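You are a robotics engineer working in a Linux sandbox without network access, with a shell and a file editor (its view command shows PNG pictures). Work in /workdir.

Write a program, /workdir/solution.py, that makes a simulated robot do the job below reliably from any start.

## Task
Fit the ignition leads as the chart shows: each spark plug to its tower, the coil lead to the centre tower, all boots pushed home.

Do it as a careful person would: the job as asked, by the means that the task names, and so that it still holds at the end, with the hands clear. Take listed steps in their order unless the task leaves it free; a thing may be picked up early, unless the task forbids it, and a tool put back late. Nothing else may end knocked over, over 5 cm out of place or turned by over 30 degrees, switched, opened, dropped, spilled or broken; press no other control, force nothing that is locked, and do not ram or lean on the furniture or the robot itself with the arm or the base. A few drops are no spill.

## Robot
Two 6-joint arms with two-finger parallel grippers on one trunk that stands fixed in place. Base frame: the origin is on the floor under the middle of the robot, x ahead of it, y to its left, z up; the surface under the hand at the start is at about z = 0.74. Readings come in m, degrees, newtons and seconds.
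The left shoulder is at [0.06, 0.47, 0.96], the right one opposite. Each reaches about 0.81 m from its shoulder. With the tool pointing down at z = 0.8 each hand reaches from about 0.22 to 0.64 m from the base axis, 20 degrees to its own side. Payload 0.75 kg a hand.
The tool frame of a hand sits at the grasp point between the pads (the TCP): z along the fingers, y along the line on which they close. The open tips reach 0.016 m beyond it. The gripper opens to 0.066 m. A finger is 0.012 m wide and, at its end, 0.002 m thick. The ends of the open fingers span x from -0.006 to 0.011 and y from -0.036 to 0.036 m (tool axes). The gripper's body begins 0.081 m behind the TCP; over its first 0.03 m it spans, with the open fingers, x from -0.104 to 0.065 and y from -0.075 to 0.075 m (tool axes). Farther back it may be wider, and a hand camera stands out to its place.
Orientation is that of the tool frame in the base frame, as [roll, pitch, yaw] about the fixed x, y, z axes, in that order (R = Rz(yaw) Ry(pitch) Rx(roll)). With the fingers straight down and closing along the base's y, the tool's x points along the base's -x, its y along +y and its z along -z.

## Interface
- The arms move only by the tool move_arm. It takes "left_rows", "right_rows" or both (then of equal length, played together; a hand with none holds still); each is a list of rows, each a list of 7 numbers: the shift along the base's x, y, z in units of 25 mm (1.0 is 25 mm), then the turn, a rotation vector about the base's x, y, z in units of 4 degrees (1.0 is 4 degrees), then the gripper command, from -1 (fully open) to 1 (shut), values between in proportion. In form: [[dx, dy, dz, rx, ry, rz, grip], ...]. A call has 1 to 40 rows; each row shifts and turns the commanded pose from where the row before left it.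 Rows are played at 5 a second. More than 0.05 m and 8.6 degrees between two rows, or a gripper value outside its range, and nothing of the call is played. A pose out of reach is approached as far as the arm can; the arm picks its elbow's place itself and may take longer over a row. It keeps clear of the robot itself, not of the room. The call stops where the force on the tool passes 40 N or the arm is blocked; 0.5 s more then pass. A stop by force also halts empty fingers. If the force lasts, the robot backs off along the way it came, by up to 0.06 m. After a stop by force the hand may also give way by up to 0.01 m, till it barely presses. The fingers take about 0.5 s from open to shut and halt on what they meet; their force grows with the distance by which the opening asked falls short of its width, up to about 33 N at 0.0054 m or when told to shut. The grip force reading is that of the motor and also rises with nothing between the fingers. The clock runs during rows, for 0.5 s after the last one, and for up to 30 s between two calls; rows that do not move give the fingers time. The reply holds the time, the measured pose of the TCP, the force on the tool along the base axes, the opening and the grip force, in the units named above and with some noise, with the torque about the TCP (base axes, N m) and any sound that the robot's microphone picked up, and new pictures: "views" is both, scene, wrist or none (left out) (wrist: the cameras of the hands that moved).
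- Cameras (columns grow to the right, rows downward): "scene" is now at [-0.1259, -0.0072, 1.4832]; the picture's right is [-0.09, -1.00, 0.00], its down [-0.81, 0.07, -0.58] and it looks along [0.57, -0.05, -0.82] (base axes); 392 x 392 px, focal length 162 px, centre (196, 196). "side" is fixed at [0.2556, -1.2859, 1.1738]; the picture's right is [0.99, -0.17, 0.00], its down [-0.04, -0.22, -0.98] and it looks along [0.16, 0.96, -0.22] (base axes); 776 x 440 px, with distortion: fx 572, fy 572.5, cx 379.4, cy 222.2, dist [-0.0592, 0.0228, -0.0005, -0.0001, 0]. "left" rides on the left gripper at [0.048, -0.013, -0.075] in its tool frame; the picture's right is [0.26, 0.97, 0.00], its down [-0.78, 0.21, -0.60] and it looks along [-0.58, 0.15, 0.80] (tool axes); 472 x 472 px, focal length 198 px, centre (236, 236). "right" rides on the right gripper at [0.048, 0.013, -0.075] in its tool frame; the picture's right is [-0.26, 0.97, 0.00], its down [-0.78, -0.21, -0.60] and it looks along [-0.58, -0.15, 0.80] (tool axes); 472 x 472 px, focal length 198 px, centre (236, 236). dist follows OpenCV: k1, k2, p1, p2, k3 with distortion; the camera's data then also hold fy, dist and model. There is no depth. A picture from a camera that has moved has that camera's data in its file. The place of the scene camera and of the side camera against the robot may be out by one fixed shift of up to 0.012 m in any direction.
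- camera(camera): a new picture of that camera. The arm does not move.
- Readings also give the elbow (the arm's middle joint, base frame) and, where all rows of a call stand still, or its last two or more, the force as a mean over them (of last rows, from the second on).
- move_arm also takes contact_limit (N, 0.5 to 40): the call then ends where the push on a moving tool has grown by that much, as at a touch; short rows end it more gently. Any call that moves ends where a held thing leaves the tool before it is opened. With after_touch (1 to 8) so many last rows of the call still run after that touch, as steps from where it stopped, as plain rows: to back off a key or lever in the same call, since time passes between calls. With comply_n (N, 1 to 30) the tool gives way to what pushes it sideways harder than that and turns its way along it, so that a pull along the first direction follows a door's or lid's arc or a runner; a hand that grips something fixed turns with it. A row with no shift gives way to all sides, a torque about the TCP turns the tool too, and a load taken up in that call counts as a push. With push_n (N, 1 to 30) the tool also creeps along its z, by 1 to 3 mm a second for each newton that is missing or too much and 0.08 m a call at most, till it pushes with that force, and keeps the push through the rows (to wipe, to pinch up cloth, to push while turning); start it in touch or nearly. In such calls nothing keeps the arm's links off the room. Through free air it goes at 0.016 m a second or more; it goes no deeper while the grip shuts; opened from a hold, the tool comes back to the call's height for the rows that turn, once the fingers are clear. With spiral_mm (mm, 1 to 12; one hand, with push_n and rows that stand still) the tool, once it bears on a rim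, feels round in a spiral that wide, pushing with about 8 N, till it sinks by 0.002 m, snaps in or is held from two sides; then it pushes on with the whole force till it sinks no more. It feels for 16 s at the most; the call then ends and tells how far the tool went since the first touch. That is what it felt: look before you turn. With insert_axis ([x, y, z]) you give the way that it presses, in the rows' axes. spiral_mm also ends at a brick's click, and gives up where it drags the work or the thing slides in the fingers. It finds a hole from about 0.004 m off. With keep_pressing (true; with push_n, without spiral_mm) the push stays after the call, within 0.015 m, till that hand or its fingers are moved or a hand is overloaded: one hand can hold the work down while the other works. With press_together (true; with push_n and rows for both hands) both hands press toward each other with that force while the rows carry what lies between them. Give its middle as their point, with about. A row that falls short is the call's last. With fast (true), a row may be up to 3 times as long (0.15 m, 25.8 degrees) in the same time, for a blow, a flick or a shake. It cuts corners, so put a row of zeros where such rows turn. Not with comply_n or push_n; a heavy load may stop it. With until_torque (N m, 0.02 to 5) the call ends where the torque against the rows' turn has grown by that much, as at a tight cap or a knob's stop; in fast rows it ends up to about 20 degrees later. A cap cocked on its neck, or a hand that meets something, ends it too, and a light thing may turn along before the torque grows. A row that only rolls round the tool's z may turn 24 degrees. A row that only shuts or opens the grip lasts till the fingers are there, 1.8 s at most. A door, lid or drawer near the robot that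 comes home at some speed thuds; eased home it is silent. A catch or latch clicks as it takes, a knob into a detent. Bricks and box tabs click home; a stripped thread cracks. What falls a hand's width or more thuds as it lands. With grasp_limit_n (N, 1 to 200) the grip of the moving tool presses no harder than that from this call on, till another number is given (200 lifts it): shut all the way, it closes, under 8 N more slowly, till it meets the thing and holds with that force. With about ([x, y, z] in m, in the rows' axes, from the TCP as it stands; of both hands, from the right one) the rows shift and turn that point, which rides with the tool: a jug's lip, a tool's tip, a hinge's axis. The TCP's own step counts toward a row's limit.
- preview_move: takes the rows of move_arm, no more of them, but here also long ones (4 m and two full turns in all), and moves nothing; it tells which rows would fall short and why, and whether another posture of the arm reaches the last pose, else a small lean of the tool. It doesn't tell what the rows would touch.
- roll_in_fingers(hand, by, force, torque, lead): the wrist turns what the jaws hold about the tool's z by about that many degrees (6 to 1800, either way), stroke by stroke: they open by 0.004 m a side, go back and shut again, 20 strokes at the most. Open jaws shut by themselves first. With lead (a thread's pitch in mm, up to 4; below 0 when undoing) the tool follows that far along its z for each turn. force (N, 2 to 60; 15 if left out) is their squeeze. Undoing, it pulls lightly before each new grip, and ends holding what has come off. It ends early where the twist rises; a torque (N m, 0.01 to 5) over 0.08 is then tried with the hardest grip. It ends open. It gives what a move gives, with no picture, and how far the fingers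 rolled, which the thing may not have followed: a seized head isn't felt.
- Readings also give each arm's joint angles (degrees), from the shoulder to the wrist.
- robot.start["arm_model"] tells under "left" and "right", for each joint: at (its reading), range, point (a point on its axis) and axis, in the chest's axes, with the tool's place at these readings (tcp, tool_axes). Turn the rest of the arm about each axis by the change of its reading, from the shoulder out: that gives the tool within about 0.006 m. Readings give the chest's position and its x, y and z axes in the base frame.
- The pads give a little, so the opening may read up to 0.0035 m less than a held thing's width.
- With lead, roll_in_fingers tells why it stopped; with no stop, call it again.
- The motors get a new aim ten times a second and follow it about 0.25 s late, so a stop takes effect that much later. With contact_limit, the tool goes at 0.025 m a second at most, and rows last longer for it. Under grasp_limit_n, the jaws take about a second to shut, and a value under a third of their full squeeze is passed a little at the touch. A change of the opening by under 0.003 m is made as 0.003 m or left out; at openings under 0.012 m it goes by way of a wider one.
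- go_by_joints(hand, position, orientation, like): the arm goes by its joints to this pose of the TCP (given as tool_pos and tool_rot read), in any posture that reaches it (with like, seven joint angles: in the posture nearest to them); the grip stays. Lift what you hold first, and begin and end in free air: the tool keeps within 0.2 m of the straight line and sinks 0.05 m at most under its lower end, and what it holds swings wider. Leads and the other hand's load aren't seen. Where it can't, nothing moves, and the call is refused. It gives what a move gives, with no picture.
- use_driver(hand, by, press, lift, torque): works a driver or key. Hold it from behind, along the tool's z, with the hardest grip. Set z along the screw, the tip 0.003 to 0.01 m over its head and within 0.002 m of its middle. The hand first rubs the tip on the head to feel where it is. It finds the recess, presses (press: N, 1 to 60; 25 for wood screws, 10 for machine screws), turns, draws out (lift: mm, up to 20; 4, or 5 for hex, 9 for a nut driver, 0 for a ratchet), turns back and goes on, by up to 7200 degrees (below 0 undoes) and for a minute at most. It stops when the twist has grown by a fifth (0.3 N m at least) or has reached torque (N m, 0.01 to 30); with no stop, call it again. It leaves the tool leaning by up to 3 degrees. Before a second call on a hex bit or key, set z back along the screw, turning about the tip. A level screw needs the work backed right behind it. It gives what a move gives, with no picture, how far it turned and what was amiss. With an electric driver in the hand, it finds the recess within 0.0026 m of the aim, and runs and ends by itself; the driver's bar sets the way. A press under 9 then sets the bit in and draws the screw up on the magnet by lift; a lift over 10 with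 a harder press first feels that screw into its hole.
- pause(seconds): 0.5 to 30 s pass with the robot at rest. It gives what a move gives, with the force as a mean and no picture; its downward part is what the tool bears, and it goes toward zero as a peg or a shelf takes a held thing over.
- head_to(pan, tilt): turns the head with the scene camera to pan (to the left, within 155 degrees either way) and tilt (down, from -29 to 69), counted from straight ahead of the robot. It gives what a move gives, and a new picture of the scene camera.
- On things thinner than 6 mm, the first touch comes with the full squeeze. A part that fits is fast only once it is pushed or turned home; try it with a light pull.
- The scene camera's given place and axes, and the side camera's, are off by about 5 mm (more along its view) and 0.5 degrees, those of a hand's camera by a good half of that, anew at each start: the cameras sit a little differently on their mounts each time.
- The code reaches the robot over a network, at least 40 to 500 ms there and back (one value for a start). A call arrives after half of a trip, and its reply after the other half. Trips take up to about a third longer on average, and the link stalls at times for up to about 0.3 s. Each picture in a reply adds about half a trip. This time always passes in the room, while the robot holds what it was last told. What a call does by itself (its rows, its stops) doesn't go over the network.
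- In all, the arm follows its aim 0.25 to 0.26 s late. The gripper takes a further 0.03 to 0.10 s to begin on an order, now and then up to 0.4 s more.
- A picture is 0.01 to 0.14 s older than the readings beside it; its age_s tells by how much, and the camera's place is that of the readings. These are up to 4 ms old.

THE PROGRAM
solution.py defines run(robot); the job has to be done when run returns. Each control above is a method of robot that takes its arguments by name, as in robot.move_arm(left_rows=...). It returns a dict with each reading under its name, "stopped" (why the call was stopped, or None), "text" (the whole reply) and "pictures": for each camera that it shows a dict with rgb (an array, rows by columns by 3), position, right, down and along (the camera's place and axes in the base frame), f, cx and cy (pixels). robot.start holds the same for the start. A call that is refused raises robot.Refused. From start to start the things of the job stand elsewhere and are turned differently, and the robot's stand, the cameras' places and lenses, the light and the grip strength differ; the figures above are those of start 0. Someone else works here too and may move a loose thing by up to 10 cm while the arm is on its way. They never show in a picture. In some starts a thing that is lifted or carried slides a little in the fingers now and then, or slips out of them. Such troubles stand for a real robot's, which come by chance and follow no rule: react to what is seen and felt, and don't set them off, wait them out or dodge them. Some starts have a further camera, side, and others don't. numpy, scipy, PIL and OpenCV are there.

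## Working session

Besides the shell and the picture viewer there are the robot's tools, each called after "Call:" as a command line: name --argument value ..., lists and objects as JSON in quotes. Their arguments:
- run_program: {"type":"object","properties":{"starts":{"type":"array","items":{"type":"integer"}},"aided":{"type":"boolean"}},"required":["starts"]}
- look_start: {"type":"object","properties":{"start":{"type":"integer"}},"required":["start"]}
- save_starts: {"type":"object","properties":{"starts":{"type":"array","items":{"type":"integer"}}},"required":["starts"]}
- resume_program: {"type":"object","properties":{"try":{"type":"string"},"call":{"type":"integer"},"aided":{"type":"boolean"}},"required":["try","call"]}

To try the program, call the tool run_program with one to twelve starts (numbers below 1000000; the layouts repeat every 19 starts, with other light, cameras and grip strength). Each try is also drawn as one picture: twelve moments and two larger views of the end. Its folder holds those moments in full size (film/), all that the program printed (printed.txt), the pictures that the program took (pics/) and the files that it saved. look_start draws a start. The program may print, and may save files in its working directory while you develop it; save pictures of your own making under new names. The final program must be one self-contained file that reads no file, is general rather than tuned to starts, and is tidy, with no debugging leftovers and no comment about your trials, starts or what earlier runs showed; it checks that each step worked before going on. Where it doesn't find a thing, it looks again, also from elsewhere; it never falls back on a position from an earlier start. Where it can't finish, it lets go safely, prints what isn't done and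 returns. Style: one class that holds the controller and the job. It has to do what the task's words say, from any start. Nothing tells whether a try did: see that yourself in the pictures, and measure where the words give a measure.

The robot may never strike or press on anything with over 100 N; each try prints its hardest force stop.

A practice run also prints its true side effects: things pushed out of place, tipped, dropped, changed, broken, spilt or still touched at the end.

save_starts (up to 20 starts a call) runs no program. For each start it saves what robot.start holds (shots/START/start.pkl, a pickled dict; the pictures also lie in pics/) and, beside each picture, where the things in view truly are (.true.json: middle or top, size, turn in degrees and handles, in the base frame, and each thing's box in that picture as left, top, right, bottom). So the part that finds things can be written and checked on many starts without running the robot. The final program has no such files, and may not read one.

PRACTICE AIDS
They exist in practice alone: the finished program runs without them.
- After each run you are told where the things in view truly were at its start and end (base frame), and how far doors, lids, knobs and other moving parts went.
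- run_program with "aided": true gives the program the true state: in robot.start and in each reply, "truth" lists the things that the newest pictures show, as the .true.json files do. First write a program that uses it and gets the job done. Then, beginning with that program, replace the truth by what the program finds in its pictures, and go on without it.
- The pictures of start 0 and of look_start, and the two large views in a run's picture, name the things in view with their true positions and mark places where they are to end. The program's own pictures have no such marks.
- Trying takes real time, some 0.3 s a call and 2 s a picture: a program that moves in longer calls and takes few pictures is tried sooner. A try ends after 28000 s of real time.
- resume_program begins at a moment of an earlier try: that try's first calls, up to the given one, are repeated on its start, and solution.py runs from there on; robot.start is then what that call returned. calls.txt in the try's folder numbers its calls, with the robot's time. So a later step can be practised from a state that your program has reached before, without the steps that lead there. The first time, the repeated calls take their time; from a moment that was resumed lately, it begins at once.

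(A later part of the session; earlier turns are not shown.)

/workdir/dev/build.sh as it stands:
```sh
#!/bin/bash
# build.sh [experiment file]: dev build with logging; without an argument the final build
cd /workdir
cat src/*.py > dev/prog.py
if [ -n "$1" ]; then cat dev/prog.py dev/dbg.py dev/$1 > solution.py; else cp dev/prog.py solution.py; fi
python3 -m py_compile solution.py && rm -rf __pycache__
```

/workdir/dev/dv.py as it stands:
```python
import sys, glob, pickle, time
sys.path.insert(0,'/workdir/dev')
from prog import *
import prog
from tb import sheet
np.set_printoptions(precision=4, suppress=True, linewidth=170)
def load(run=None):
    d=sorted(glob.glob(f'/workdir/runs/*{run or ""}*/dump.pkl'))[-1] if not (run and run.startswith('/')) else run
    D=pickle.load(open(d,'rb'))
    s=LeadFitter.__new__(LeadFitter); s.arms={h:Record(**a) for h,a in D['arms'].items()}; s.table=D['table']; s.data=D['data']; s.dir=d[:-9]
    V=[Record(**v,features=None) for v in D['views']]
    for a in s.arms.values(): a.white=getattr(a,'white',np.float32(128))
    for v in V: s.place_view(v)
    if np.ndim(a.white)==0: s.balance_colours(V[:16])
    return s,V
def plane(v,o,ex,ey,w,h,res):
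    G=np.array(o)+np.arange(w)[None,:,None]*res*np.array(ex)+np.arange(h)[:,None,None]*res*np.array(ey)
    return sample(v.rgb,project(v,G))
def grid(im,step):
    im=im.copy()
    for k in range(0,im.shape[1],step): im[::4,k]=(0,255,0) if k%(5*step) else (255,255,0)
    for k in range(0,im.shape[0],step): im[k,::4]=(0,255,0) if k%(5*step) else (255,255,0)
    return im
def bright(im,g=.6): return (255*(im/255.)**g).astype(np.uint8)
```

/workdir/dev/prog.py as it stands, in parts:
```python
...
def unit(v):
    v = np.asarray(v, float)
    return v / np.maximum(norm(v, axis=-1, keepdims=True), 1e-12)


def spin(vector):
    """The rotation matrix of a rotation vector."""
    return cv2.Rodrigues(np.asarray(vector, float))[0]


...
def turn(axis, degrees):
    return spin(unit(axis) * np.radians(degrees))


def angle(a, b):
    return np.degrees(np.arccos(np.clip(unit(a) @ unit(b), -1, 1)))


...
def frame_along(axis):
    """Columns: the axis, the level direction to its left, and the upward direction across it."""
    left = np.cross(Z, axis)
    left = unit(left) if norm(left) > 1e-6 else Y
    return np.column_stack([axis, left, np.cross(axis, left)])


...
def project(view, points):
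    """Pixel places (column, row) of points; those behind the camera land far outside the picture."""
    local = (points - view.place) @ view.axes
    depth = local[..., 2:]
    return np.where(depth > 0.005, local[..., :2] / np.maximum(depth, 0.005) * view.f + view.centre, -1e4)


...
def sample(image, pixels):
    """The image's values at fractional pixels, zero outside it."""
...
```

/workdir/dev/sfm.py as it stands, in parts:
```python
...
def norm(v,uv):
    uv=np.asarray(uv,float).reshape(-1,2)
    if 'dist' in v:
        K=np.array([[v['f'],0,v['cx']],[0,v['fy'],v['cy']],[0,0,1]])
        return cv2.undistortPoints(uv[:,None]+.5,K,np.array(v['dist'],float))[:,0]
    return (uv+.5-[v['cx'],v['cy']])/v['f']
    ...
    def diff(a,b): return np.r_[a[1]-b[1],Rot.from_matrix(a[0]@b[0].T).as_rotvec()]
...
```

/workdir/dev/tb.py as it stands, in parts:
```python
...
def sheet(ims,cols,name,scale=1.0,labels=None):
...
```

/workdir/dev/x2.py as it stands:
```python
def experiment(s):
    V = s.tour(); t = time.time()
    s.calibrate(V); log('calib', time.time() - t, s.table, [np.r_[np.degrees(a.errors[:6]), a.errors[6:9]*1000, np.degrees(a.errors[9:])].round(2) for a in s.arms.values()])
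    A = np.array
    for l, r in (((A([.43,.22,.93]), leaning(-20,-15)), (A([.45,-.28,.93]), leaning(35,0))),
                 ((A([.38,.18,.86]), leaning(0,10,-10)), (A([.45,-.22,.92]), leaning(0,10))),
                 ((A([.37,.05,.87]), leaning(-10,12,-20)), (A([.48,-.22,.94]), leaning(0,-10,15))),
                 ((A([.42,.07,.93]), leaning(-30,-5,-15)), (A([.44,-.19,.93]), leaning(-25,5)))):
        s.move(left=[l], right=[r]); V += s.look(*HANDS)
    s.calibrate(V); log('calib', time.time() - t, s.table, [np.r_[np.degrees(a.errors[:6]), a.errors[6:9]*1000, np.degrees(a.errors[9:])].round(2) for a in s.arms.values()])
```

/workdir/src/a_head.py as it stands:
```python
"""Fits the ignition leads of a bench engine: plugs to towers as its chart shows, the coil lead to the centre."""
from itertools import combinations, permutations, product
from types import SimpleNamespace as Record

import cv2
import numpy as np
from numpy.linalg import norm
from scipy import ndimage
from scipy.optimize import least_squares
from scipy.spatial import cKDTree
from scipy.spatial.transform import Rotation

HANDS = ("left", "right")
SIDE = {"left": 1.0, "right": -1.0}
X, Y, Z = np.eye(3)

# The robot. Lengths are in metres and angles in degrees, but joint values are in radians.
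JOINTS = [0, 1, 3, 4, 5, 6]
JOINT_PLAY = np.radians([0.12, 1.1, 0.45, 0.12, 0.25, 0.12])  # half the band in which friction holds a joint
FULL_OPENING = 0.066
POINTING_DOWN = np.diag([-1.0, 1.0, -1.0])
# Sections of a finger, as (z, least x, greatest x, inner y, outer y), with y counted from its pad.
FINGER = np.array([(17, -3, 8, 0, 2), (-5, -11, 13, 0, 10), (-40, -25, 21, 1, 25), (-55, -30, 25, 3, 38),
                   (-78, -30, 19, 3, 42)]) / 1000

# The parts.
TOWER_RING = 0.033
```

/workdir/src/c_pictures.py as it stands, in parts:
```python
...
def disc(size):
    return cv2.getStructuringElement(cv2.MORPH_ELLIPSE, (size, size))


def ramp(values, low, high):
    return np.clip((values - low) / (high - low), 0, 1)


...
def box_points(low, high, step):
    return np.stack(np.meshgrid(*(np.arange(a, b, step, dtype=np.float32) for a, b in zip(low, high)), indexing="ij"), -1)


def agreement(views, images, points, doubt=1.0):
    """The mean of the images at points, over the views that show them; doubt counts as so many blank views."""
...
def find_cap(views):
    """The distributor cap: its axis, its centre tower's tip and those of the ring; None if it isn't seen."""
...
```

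```bash
cd /workdir && cat >> src/c_pictures.py <<'E'


def plug_axis(yaw):
    """The direction in which a plug stands out of a head that is turned by yaw."""
    return turn(Z, yaw) @ turn(Y, PLUG_RISE) @ -X


def find_plug_row(views, cap):
    """The rough places of the four plug tips, from left to right, and their axis; None if they aren't seen."""
    step, low = 0.003, cap.centre + [-0.14, 0.05, -0.09]
    grid = box_points(low, low + [0.2, 0.52, 0.1], step)
    whiteness = [ramp(cv2.morphologyEx(view.colour.min(2), cv2.MORPH_TOPHAT, disc(21)), 0.1, 0.6) for view in views]
    white = agreement(views, whiteness, grid)
    best, best_score = None, 0.3
    for yaw in range(-15, 16, 2):
        axis, row = plug_axis(yaw), turn(Z, yaw) @ Y * PLUG_PITCH
        up = frame_along(axis)[:, 2]

        def at(*shifts):
            return sum(ndimage.shift(white, -np.round(shift / step), order=0) for shift in shifts) / len(shifts)

        beside = (side * 0.016 - axis * 0.015 for side in (up, -up, unit(row), -unit(row)))
        white = white.astype(np.float32)
        single = at(*(-axis * depth for depth in (0.01, 0.018, 0.026))) - 0.5 * at(axis * 0.01, *beside)
        score = sum(ndimage.shift(single, np.round(k * row / step), order=0) for k in range(4)) / 4
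        if score.max() > best_score:
            first = grid.reshape(-1, 3)[score.argmax()]
            best, best_score = Record(tips=first - np.arange(4)[:, None] * row, axis=axis), score.max()
    return best
E
cat >> src/a_head.py <<'E'
PLUG_PITCH, PLUG_RISE = 0.09, 25
E
dev/build.sh x2.py && cat > dev/t.py <<'E'
from dv import *
ims=[];lab=[]
for st in (2,3,5,7,11,13,14,16):
    s,V=load(f'007_start{st}')
    c=find_cap(V); F=frame_along(c.axis); l=(c.ring-c.centre)@F
    print(st,c.centre,round(s.table,4),'el',np.degrees(np.arcsin(c.axis[2])).round(1),'az',np.degrees(np.arctan2(-c.axis[1],-c.axis[0])).round(1),'r',(norm(l[0])*1000).round(2),'clock',(np.degrees(np.arctan2(l[0,2],l[0,1]))%90).round(1))
    t=time.time(); r=find_plug_row(V,c); print('    ',round(time.time()-t,1),r and (r.tips[0],r.axis,r.tips[3]-c.centre))
    if st in (3,13):
        C=[]
        for tip in r.tips:
            for v in V:
                d=tip-r.axis*.02-v.place
                if sample(v.free,project(v,tip-r.axis*np.array([[0],[.04]]))).min()>.9: C.append((norm(d)/np.sin(np.radians(angle(d,r.axis)))**2,tip,v))
        for _,tip,v in sorted(C,key=lambda x:x[0])[:6]:
            side=unit(np.cross(r.axis,tip-v.place))
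            ims.append(grid(plane(v,tip+r.axis*.015-side*.02,-r.axis,side,600,320,.000125),40)); lab.append(f'{st} {v.n} {angle(tip-v.place,r.axis):.0f}')
sheet(ims,3,'a',1,lab)
E
cd dev && python3 t.py | cut -c1-200
```

```text
2 [ 0.5026 -0.2212  0.862 ] 0.7394 el 45.3 az -1.8 r 33.05 clock 46.2
     1.3 (array([0.4526, 0.2068, 0.82  ]), array([-0.9062, -0.0158,  0.4226]), array([-0.0453,  0.158 , -0.042 ]))
3 [ 0.5009 -0.225   0.8621] 0.7386 el 44.9 az -2.1 r 32.82 clock 46.2
     1.2 (array([0.4569, 0.206 , 0.8201]), array([-0.9062,  0.0158,  0.4226]), array([-0.0487,  0.161 , -0.042 ]))
5 [ 0.5056 -0.218   0.8646] 0.7412 el 44.2 az -0.8 r 32.87 clock 45.9
     1.2 (array([0.4526, 0.213 , 0.8226]), array([-0.9062, -0.0158,  0.4226]), array([-0.0483,  0.161 , -0.042 ]))
7 [ 0.5105 -0.2225  0.8591] 0.7374 el 46.0 az -2.5 r 32.85 clock 46.7
     1.2 (array([0.4605, 0.2055, 0.8171]), array([-0.9062, -0.0158,  0.4226]), array([-0.0453,  0.158 , -0.042 ]))
11 [ 0.5027 -0.2176  0.861 ] 0.738 el 44.5 az -0.6 r 32.86 clock 45.7
     1.2 (array([0.4497, 0.2134, 0.816 ]), array([-0.9062, -0.0158,  0.4226]), array([-0.0483,  0.161 , -0.045 ]))
13 [ 0.5051 -0.2132  0.8647] 0.7414 el 44.2 az 1.4 r 32.9 clock 44.6
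     1.2 (array([0.4491, 0.2178, 0.8227]), array([-0.9062, -0.0158,  0.4226]), array([-0.0513,  0.161 , -0.042 ]))
14 [ 0.5095 -0.2117  0.861 ] 0.7391 el 44.5 az -0.8 r 32.92 clock 46.2
     1.2 (array([0.4535, 0.2163, 0.819 ]), array([-0.9062, -0.0158,  0.4226]), array([-0.0513,  0.158 , -0.042 ]))
16 [ 0.5013 -0.2196  0.8607] 0.7387 el 44.4 az -0.7 r 32.86 clock 45.5
     1.3 (array([0.4483, 0.2114, 0.8187]), array([-0.9062, -0.0158,  0.4226]), array([-0.0483,  0.161 , -0.042 ]))
```

View /workdir/v/a.png

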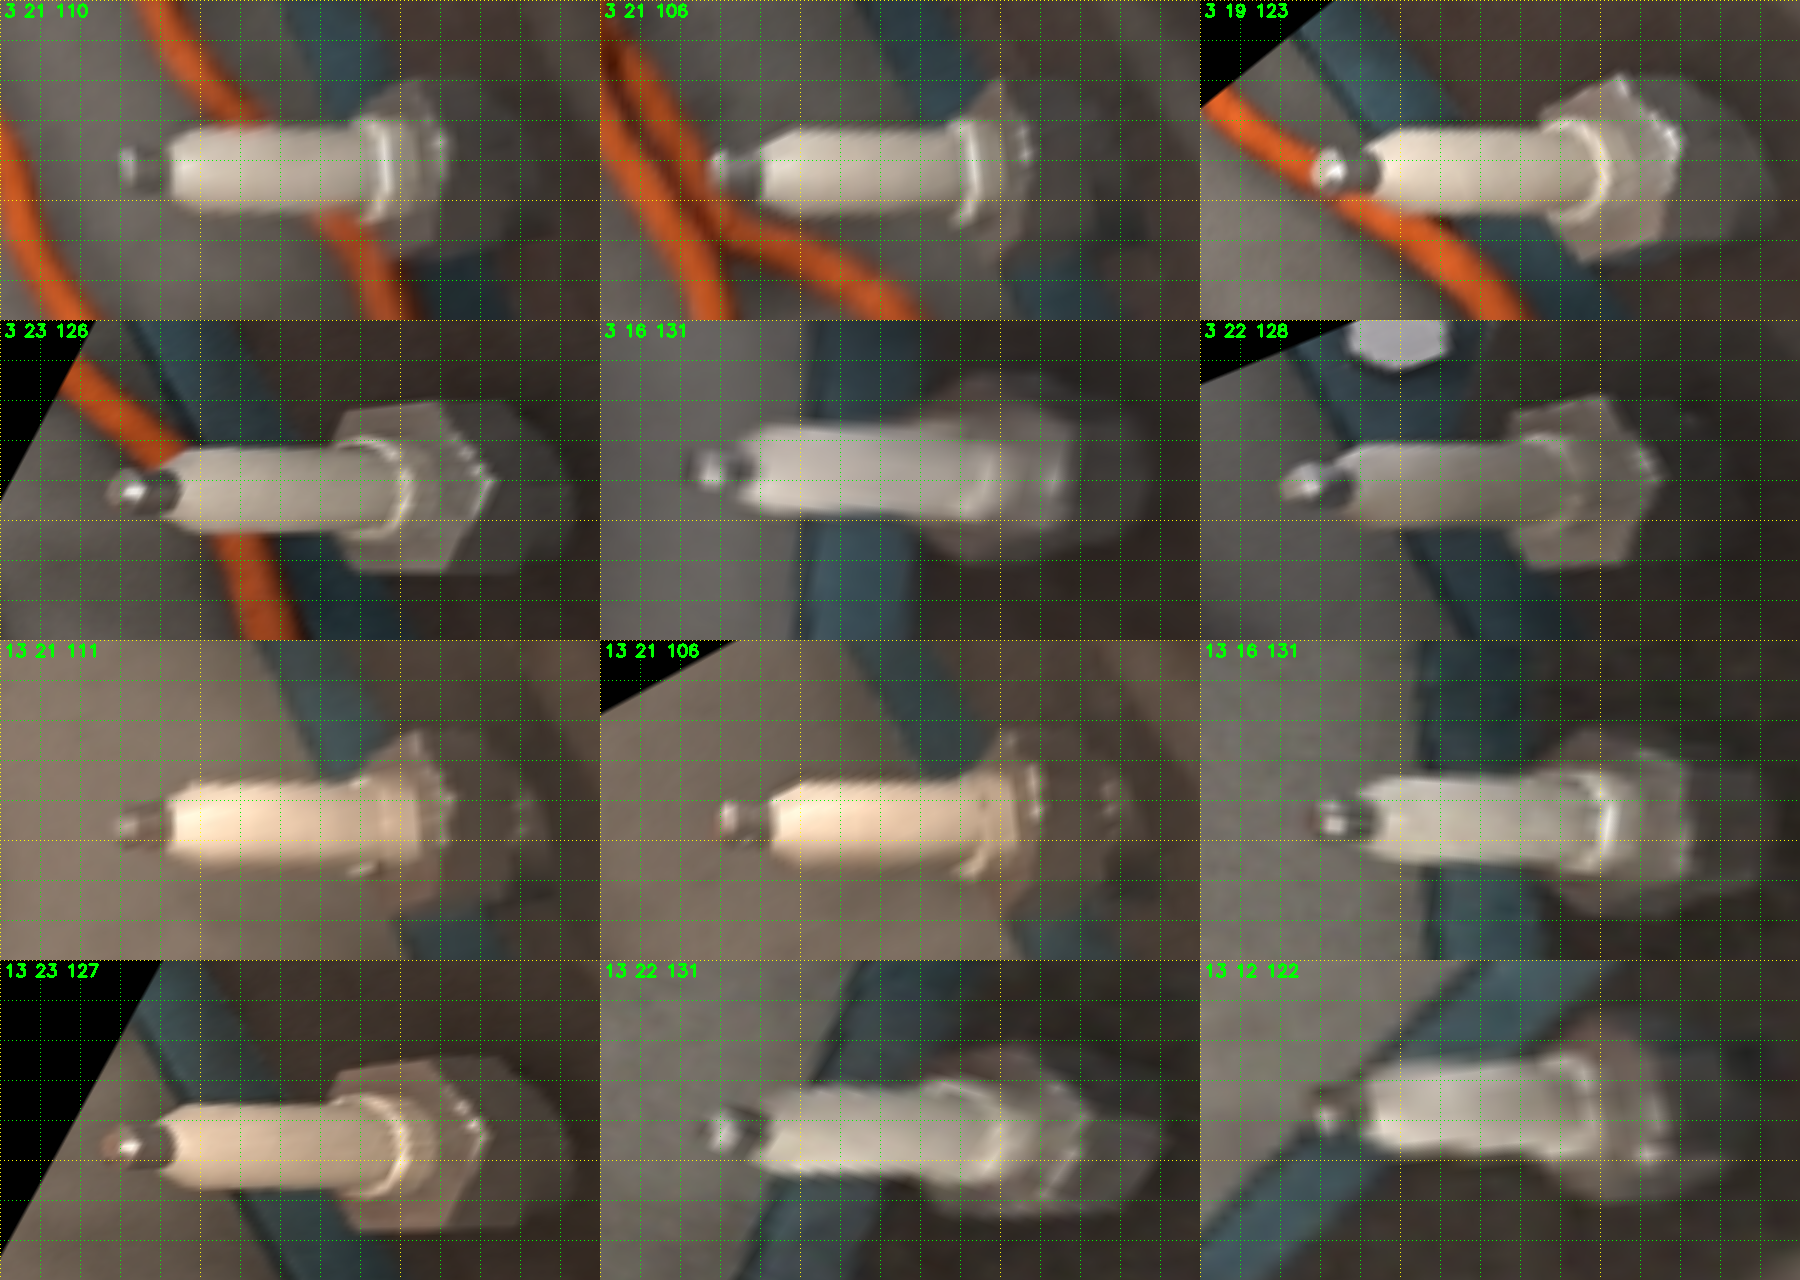

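```bash
cd /workdir && cat > dev/t.py <<'E'
from dv import *
import json
ims=[];lab=[]
for st in (3,7):
    s,V=load(f'007_start{st}')
    c=find_cap(V); C=[]
    for tip in [c.centre,*c.ring]:
        for v in V:
            d=tip-c.axis*.02-v.place
            if sample(v.free,project(v,tip-c.axis*np.array([[0],[.03]]))).min()>.9: C.append((norm(d)/np.sin(np.radians(angle(d,c.axis)))**2,tip,v))
    for _,tip,v in sorted(C,key=lambda x:x[0])[:3]:
        side=unit(np.cross(c.axis,tip-v.place))
        ims.append(bright(grid(plane(v,tip+c.axis*.015-side*.02,-c.axis,side,600,320,.000125),40))); lab.append(f'{st} {v.n} {angle(tip-v.place,c.axis):.0f} {norm(tip-v.place):.2f}')
s,V=load('007_start3')
T=json.load(open(glob.glob('/workdir/shots/3/pics/*scene.true.json')[0]))
print(str(T)[:900])
sheet(ims,3,'a',1,lab)
E
cd dev && python3 t.py | cut -c1-900
```

```text
{'time_s': 0.0, 'things': [{'name': 'plug lead', 'centre': [0.311, 0.06, 0.745], 'corners': [[0.308, 0.304, 0.748], [0.313, -0.184, 0.75], [0.313, -0.184, 0.75], [0.308, 0.304, 0.748]], 'top_z': 0.75, 'box': [119, 215, 218, 226]}, {'name': 'plug boot', 'centre': [0.308, 0.33, 0.749], 'size': [0.019, 0.019, 0.056], 'yaw': 0.0, 'tilt': 90, 'foot_top_z': [0.736, 0.761], 'box': [107, 224, 120, 229]}, {'name': 'tower boot', 'centre': [0.313, -0.202, 0.75], 'size': [0.022, 0.022, 0.04], 'yaw': -180.0, 'tilt': 90, 'foot_top_z': [0.736, 0.764], 'box': [218, 213, 226, 218]}, {'name': 'plug lead', 'centre': [0.345, -0.019, 0.745], 'corners': [[0.333, -0.263, 0.75], [0.333, -0.263, 0.75], [0.356, 0.225, 0.748], [0.356, 0.225, 0.748]], 'top_z': 0.75, 'box': [137, 210, 232, 217]}, {'name': 'plug boot', 'centre': [0.357, 0.251, 0.749], 'size': [0.019, 0.019, 0.056], 'yaw': -3.0, 'tilt': 90, 'foot_top_
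```

View /workdir/v/a.png

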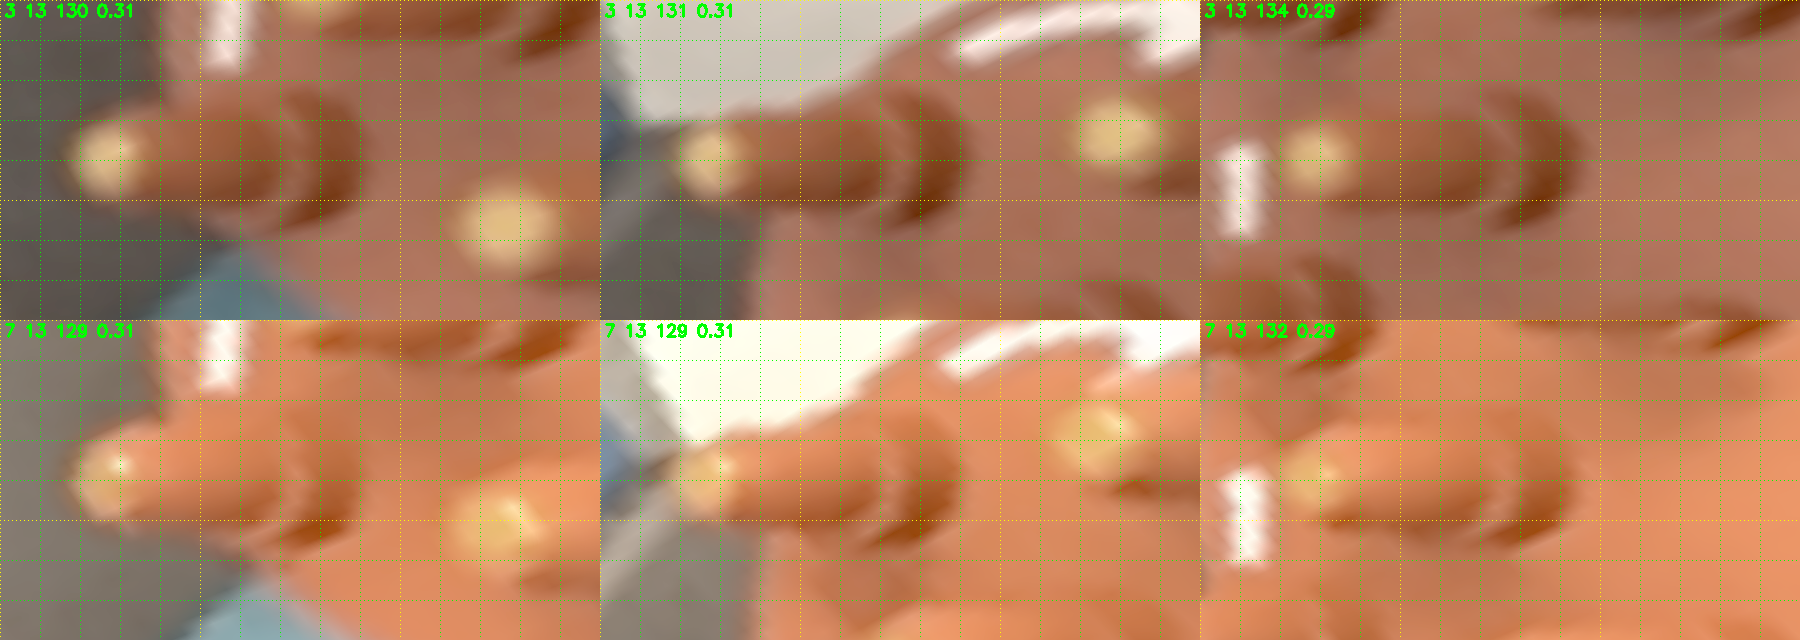

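```bash
cd /workdir && cat >> dev/dv.py <<'E'
import json
def true_boots(T):
    """(kind, centre, axis toward the mouth) from a truth list"""
    out=[]
    for t in T:
        if 'boot' in t['name']: out.append(t)
    return out
def shot_truth(st):
    seen={}
    for f in glob.glob(f'/workdir/shots/{st%19}/pics/*.true.json'):
        for t in json.load(open(f))['things']: seen[(t['name'],tuple(t['centre']))]=t
    return list(seen.values())
E
cat > dev/t.py <<'E'
from dv import *
ims=[];lab=[]
s,V=load('007_start3')
for t in true_boots(shot_truth(3)):
    print(t['name'],t['centre'],t['yaw'],t['tilt'])
    c=np.array(t['centre']); a=turn(Z,t['yaw'])@Y
    C=[(norm(c-v.place)/np.sin(np.radians(angle(c-v.place,a)))**4,v) for v in V if sample(v.free,project(v,c+a*np.array([[.03],[-.03]]))).min()>.9]
    v=min(C,key=lambda x:x[0])[1]; side=unit(np.cross(a,c-v.place))
    ims.append(bright(grid(plane(v,c+a*.035-side*.02,-a,side,600,320,.000125),40))); lab.append(f'{v.n} {angle(c-v.place,a):.0f} {norm(c-v.place):.2f}')
sheet(ims,3,'a',1,lab)
E
cd dev && python3 t.py | cut -c1-200
```

```text
plug boot [0.308, 0.33, 0.749] 0.0 90
tower boot [0.313, -0.202, 0.75] -180.0 90
plug boot [0.357, 0.251, 0.749] -3.0 90
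tower boot [0.333, -0.281, 0.75] 177.0 90
plug boot [0.445, 0.343, 0.749] -180.0 90
tower boot [0.439, -0.188, 0.751] 18.0 98
plug boot [0.432, 0.218, 0.75] -162.0 93
tower boot [0.537, -0.304, 0.75] -172.0 91
tower boot [0.333, -0.341, 0.75] 94.0 90
```

View /workdir/v/a.png

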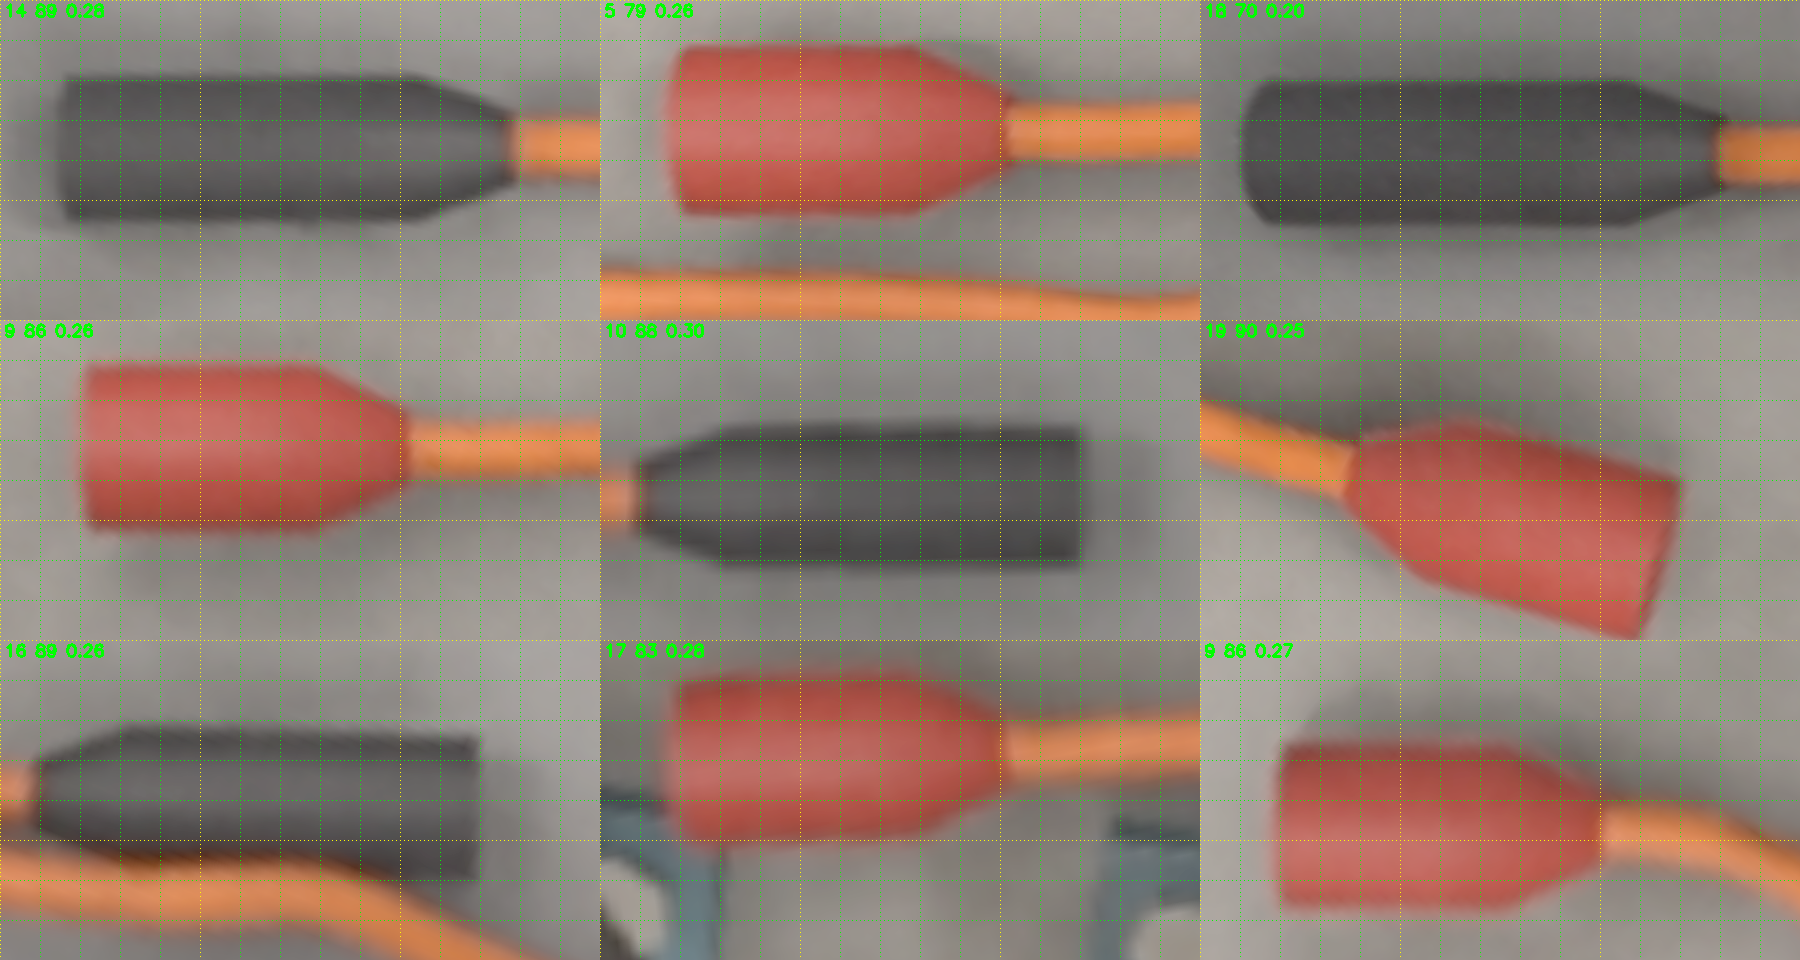

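```bash
cd /workdir && cat >> src/a_head.py <<'E'
# Round parts as (depth behind the tip or mouth, radius).
SHAPES = {"black": np.array([(0, 9), (44, 9), (56, 4.5)]) / 1000,
          "red": np.array([(0, 10.5), (28.5, 10.5), (40.5, 4.5)]) / 1000,
          "plug": np.array([(6, 3.7), (10, 5.25), (29, 5.25)]) / 1000}
E
cat > src/d_parts.py <<'E'


def part_at(kind, tip, axis):
    """A round part: its tip or mouth, and the axis that points out of it."""
    return Record(kind=kind, tip=np.asarray(tip, float), axis=unit(axis))


def likeness(kind, colour):
    """How much colours look like a kind of thing, from zero to one."""
    red, green, blue = np.moveaxis(colour, -1, 0)
    strength, hue = (red - blue) / (red + blue + 0.1), (green - blue) / np.maximum(red - blue, 0.05)
    if kind == "red":
        return ramp(strength, 0.15, 0.3) * ramp(hue, 0.22, 0.12)
    if kind == "cable":
        return ramp(strength, 0.2, 0.35) * ramp(hue, 0.2, 0.3)
    if kind == "black":
        return ramp(np.abs(strength), 0.2, 0.12) * ramp(green, 0.65, 0.5)
    return ramp(np.abs(strength), 0.25, 0.15) * ramp(green, 0.6, 0.9)


def surface(part, count=32):
    """Rings of points round a part, from its tip."""
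    depths, radii = SHAPES[part.kind].T[..., None]
    around = np.arange(count) * 2 * np.pi / count
    rings = np.stack(np.broadcast_arrays(-depths, radii * np.cos(around), radii * np.sin(around)), -1)
    return rings.reshape(-1, 3) @ frame_along(part.axis).T


def outline(view, part):
    """Points on a part's outline in a view, from its tip, and the outward directions in the picture."""
    points = surface(part)
    pixels = project(view, part.tip + points)
    if np.abs(pixels).max() > 2000:
        return np.zeros((0, 3)), np.zeros((0, 2))
    hull = cv2.convexHull(pixels.astype(np.float32), returnPoints=False)[:, 0]
    hull = np.r_[hull, hull[0]]
    steps = np.diff(pixels[hull], axis=0)
    run = np.r_[0, np.cumsum(norm(steps, axis=1))]
    stations = np.arange(0.5, run[-1], max(2.0, run[-1] / 100))
    edge = np.stack([np.interp(stations, run, column) for column in points[hull].T], -1)
    outward = unit(steps[np.searchsorted(run, stations) - 1] @ [[0, -1], [1, 0]])
    if part.kind == "plug":
        depth = -edge @ part.axis
        sides = (depth > 0.007) & (depth < 0.027)
        edge, outward = edge[sides], outward[sides]
        toward = unit(view.place - part.tip)
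        if toward @ part.axis > 0:
            shoulder = -0.006 * part.axis + 0.0032 * unit(toward - (toward @ part.axis) * part.axis)
            forward_way = unit(np.diff(project(view, part.tip + shoulder + np.outer([0, 0.001], part.axis)), axis=0))
            edge, outward = np.vstack([edge, [shoulder] * 3]), np.vstack([outward, *[forward_way] * 3])
    return edge, outward


def find_edges(view, part, reach):
    """For the free points of a part's outline: the points, outward directions, nearest edges and their strengths."""
    points, outward = outline(view, part)
    pixels = project(view, part.tip + points)
    free = sample(view.free, pixels) > 0.99
    points, outward, pixels = points[free], outward[free], pixels[free]
    reach = np.clip(reach * view.f / norm(part.tip - view.place), 1.5, 14)
    offsets = np.arange(-int(2 * reach) - 4, int(2 * reach) + 5) / 2
    across = pixels[:, None] + offsets[:, None] * outward[:, None]
    colours, visible = sample(view.colour, across), sample(view.free, across)
    like = likeness(part.kind, colours)
    contrast = norm(colours[:, 5:-3] - colours[:, 3:-5], axis=-1) * visible[:, :-8] * visible[:, 8:]
    if part.kind == "plug":
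        contrast *= colours[:, 5:-3, 2] < colours[:, 3:-5, 2]
    fitting = like[:, :-8] * (1 - (0.3 if part.kind == "plug" else 0.8) * like[:, 8:])
    offsets = offsets[4:-4]
    best = (np.minimum(contrast, 0.3 + 0.2 * contrast) * fitting * (1 - 0.5 * (offsets / reach) ** 2)).argmax(1)
    rows = np.arange(len(points))
    near = np.exp(-0.5 * ((offsets - offsets[best, None]) / 0.8) ** 2) * contrast ** 2 + 1e-9
    found = (near * offsets).sum(1) / near.sum(1)
    return points, outward, pixels + found[:, None] * outward, ramp((contrast * fitting)[rows, best], 0.02, 0.1)


def fit_parts(views, parts, reaches, spread=(0.01, 20), belief=None):
    """Shifts and turns parts as one body onto their outlines in the views, searching by the given reaches.

    The spread (in m and degrees) and the belief, a function of the parts that should be zero, hold them where
    the pictures don't. Gives the parts, each with the share of its outline that was found and its number of points.
    """
    first, pivot = parts, np.mean([part.tip - 0.02 * part.axis for part in parts], 0)
    scale, total = np.repeat([spread[0], np.radians(spread[1])], 3), np.zeros(6)

    def moved(change):
        R = spin(change[3:])
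        return [part_at(part.kind, pivot + change[:3] + R @ (part.tip - pivot), R @ part.axis) for part in first]

    for reach in reaches:
        edges = [(view, k, *find_edges(view, part, reach)) for view in views for k, part in enumerate(parts)]
        back = spin(total[3:])

        def gaps(change):
            now, R = moved(change), spin(change[3:]) @ back.T
            return [((project(view, now[k].tip + points @ R.T) - found) * outward).sum(1)
                    for view, k, points, outward, found, _ in edges]

        weights = np.concatenate([edge[5] for edge in edges])
        leeway = np.concatenate([np.full(len(edge[5]), 0.4 + 0.15 * reach * edge[0].f / norm(pivot - edge[0].place))
                                 for edge in edges])

        def misses(change):
            gap = np.concatenate(gaps(change)) / leeway
            return np.r_[np.sign(gap) * np.sqrt(weights * np.log1p(gap ** 2)), change / scale,
                         belief(*moved(change)) if belief else []]

        total = least_squares(misses, total, x_scale=scale, max_nfev=6).x
        parts = moved(total)
    for k, part in enumerate(parts):
        hits = np.concatenate([edge[5] * (np.abs(gap) < 1.2) for edge, gap in zip(edges, gaps(total)) if edge[1] == k])
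        part.seen, part.found = len(hits), hits.sum() / max(len(hits), 1)
    return parts
E
cat >> dev/dv.py <<'E'
def draw_part(im,v,p,col=(0,255,0),sc=1,org=(0,0)):
    pts,_=outline(v,p)
    for u in (project(v,p.tip+pts)+.5-org)*sc-.5:
        if np.abs(u).max()<5000: cv2.circle(im,tuple(np.int32(u*16)),12,col,-1,cv2.LINE_AA,4)
def zoom(v,parts,half=40,sc=4,g=.7,at=None):
    c=project(v,parts[0].tip-.02*parts[0].axis) if at is None else np.array(at); o=np.int32(np.clip(c,half,472-half))-half
    im=cv2.resize(bright(v.rgb[o[1]:o[1]+2*half,o[0]:o[0]+2*half],g),None,fx=sc,fy=sc,interpolation=cv2.INTER_CUBIC)
    for p,col in zip(parts,[(0,255,0),(0,255,255),(255,0,255),(255,255,0)]*9): draw_part(im,v,p,col,sc,o)
    return im
E
dev/build.sh x2.py && cat > dev/t.py <<'E'
from dv import *
ims=[];lab=[]
for st in (2,3,5,7,11,13,14,16):
    s,V=load(f'007_start{st}')
    c=find_cap(V); r=find_plug_row(V,c); t=time.time()
    P=[part_at('plug',p,r.axis) for p in r.tips]
    P=fit_parts(V,P,(.004,.003,.002,.001))
    Q=[fit_parts(V,[p],(.002,.001),(.002,1))[0] for p in P]
    print(st,round(time.time()-t,1),P[3].tip-c.centre,np.degrees(np.arcsin(P[0].axis[2])).round(1),np.degrees(np.arctan2(-P[0].axis[1],-P[0].axis[0])).round(1),[round(p.found,2) for p in P],[((q.tip-p.tip)@frame_along(p.axis)*1000).round(1).tolist() for p,q in zip(P,Q)])
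    for k,n in ((0,16),(1,18),(3,19)): ims.append(zoom(V[n],[P[k]])); lab.append(st)
sheet(ims,6,'a',1,lab)
E
cd dev && python3 t.py | cut -c1-250
```

```text
2 0.5 [-0.0503  0.1608 -0.0444] 23.8 0.2 [np.float32(0.94), np.float32(0.98), np.float32(0.91), np.float32(0.93)] [[-0.3, -0.4, -0.3], [0.1, -0.4, -0.1], [0.3, -0.1, 0.1], [0.3, 0.2, 0.2]]
3 0.5 [-0.0488  0.1619 -0.0455] 24.6 -0.2 [np.float32(0.99), np.float32(0.99), np.float32(1.0), np.float32(0.95)] [[-0.5, -0.4, -0.4], [0.1, -0.3, -0.1], [0.8, -0.4, 0.2], [0.9, 1.0, 1.1]]
5 0.5 [-0.0512  0.1579 -0.043 ] 22.0 -0.2 [np.float32(0.99), np.float32(0.98), np.float32(0.98), np.float32(0.94)] [[0.3, 0.6, 0.7], [-0.1, 0.7, -0.3], [0.0, 0.2, -0.3], [-1.3, -1.7, -1.2]]
7 0.5 [-0.0505  0.1594 -0.0428] 23.7 -0.3 [np.float32(0.95), np.float32(0.95), np.float32(0.87), np.float32(0.94)] [[-0.1, -0.1, 0.2], [0.7, -0.4, 0.1], [-0.3, -0.1, -0.5], [-0.4, -0.7, -0.4]]
11 0.5 [-0.0511  0.1604 -0.045 ] 24.8 0.3 [np.float32(0.98), np.float32(1.0), np.float32(0.99), np.float32(0.98)] [[-0.4, -0.5, -0.3], [0.1, -0.1, -0.1], [0.3, -0.3, 0.1], [0.4, 0.4, 0.4]]
13 0.5 [-0.0531  0.159  -0.0439] 24.1 0.5 [np.float32(0.96), np.float32(0.94), np.float32(1.0), np.float32(0.96)] [[0.0, -0.1, 0.0], [-0.3, 0.1, -0.2], [0.0, -0.1, 0.2], [-0.2, -0.2, -0.1]]
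14 0.5 [-0.0534  0.1585 -0.0432] 24.3 0.8 [np.float32(0.99), np.float32(0.97), np.float32(0.94), np.float32(0.96)] [[0.1, 0.0, 0.0], [-0.2, 0.1, -0.0], [-0.1, 0.0, -0.1], [-0.3, -0.4, -0.2]]
16 0.5 [-0.0514  0.1595 -0.0431] 23.4 0.1 [np.float32(0.99), np.float32(0.96), np.float32(0.99), np.float32(0.99)] [[0.2, 0.3, 0.2], [0.0, 0.1, -0.2], [-0.0, 0.0, -0.1], [-0.4, -0.4, -0.2]]
```

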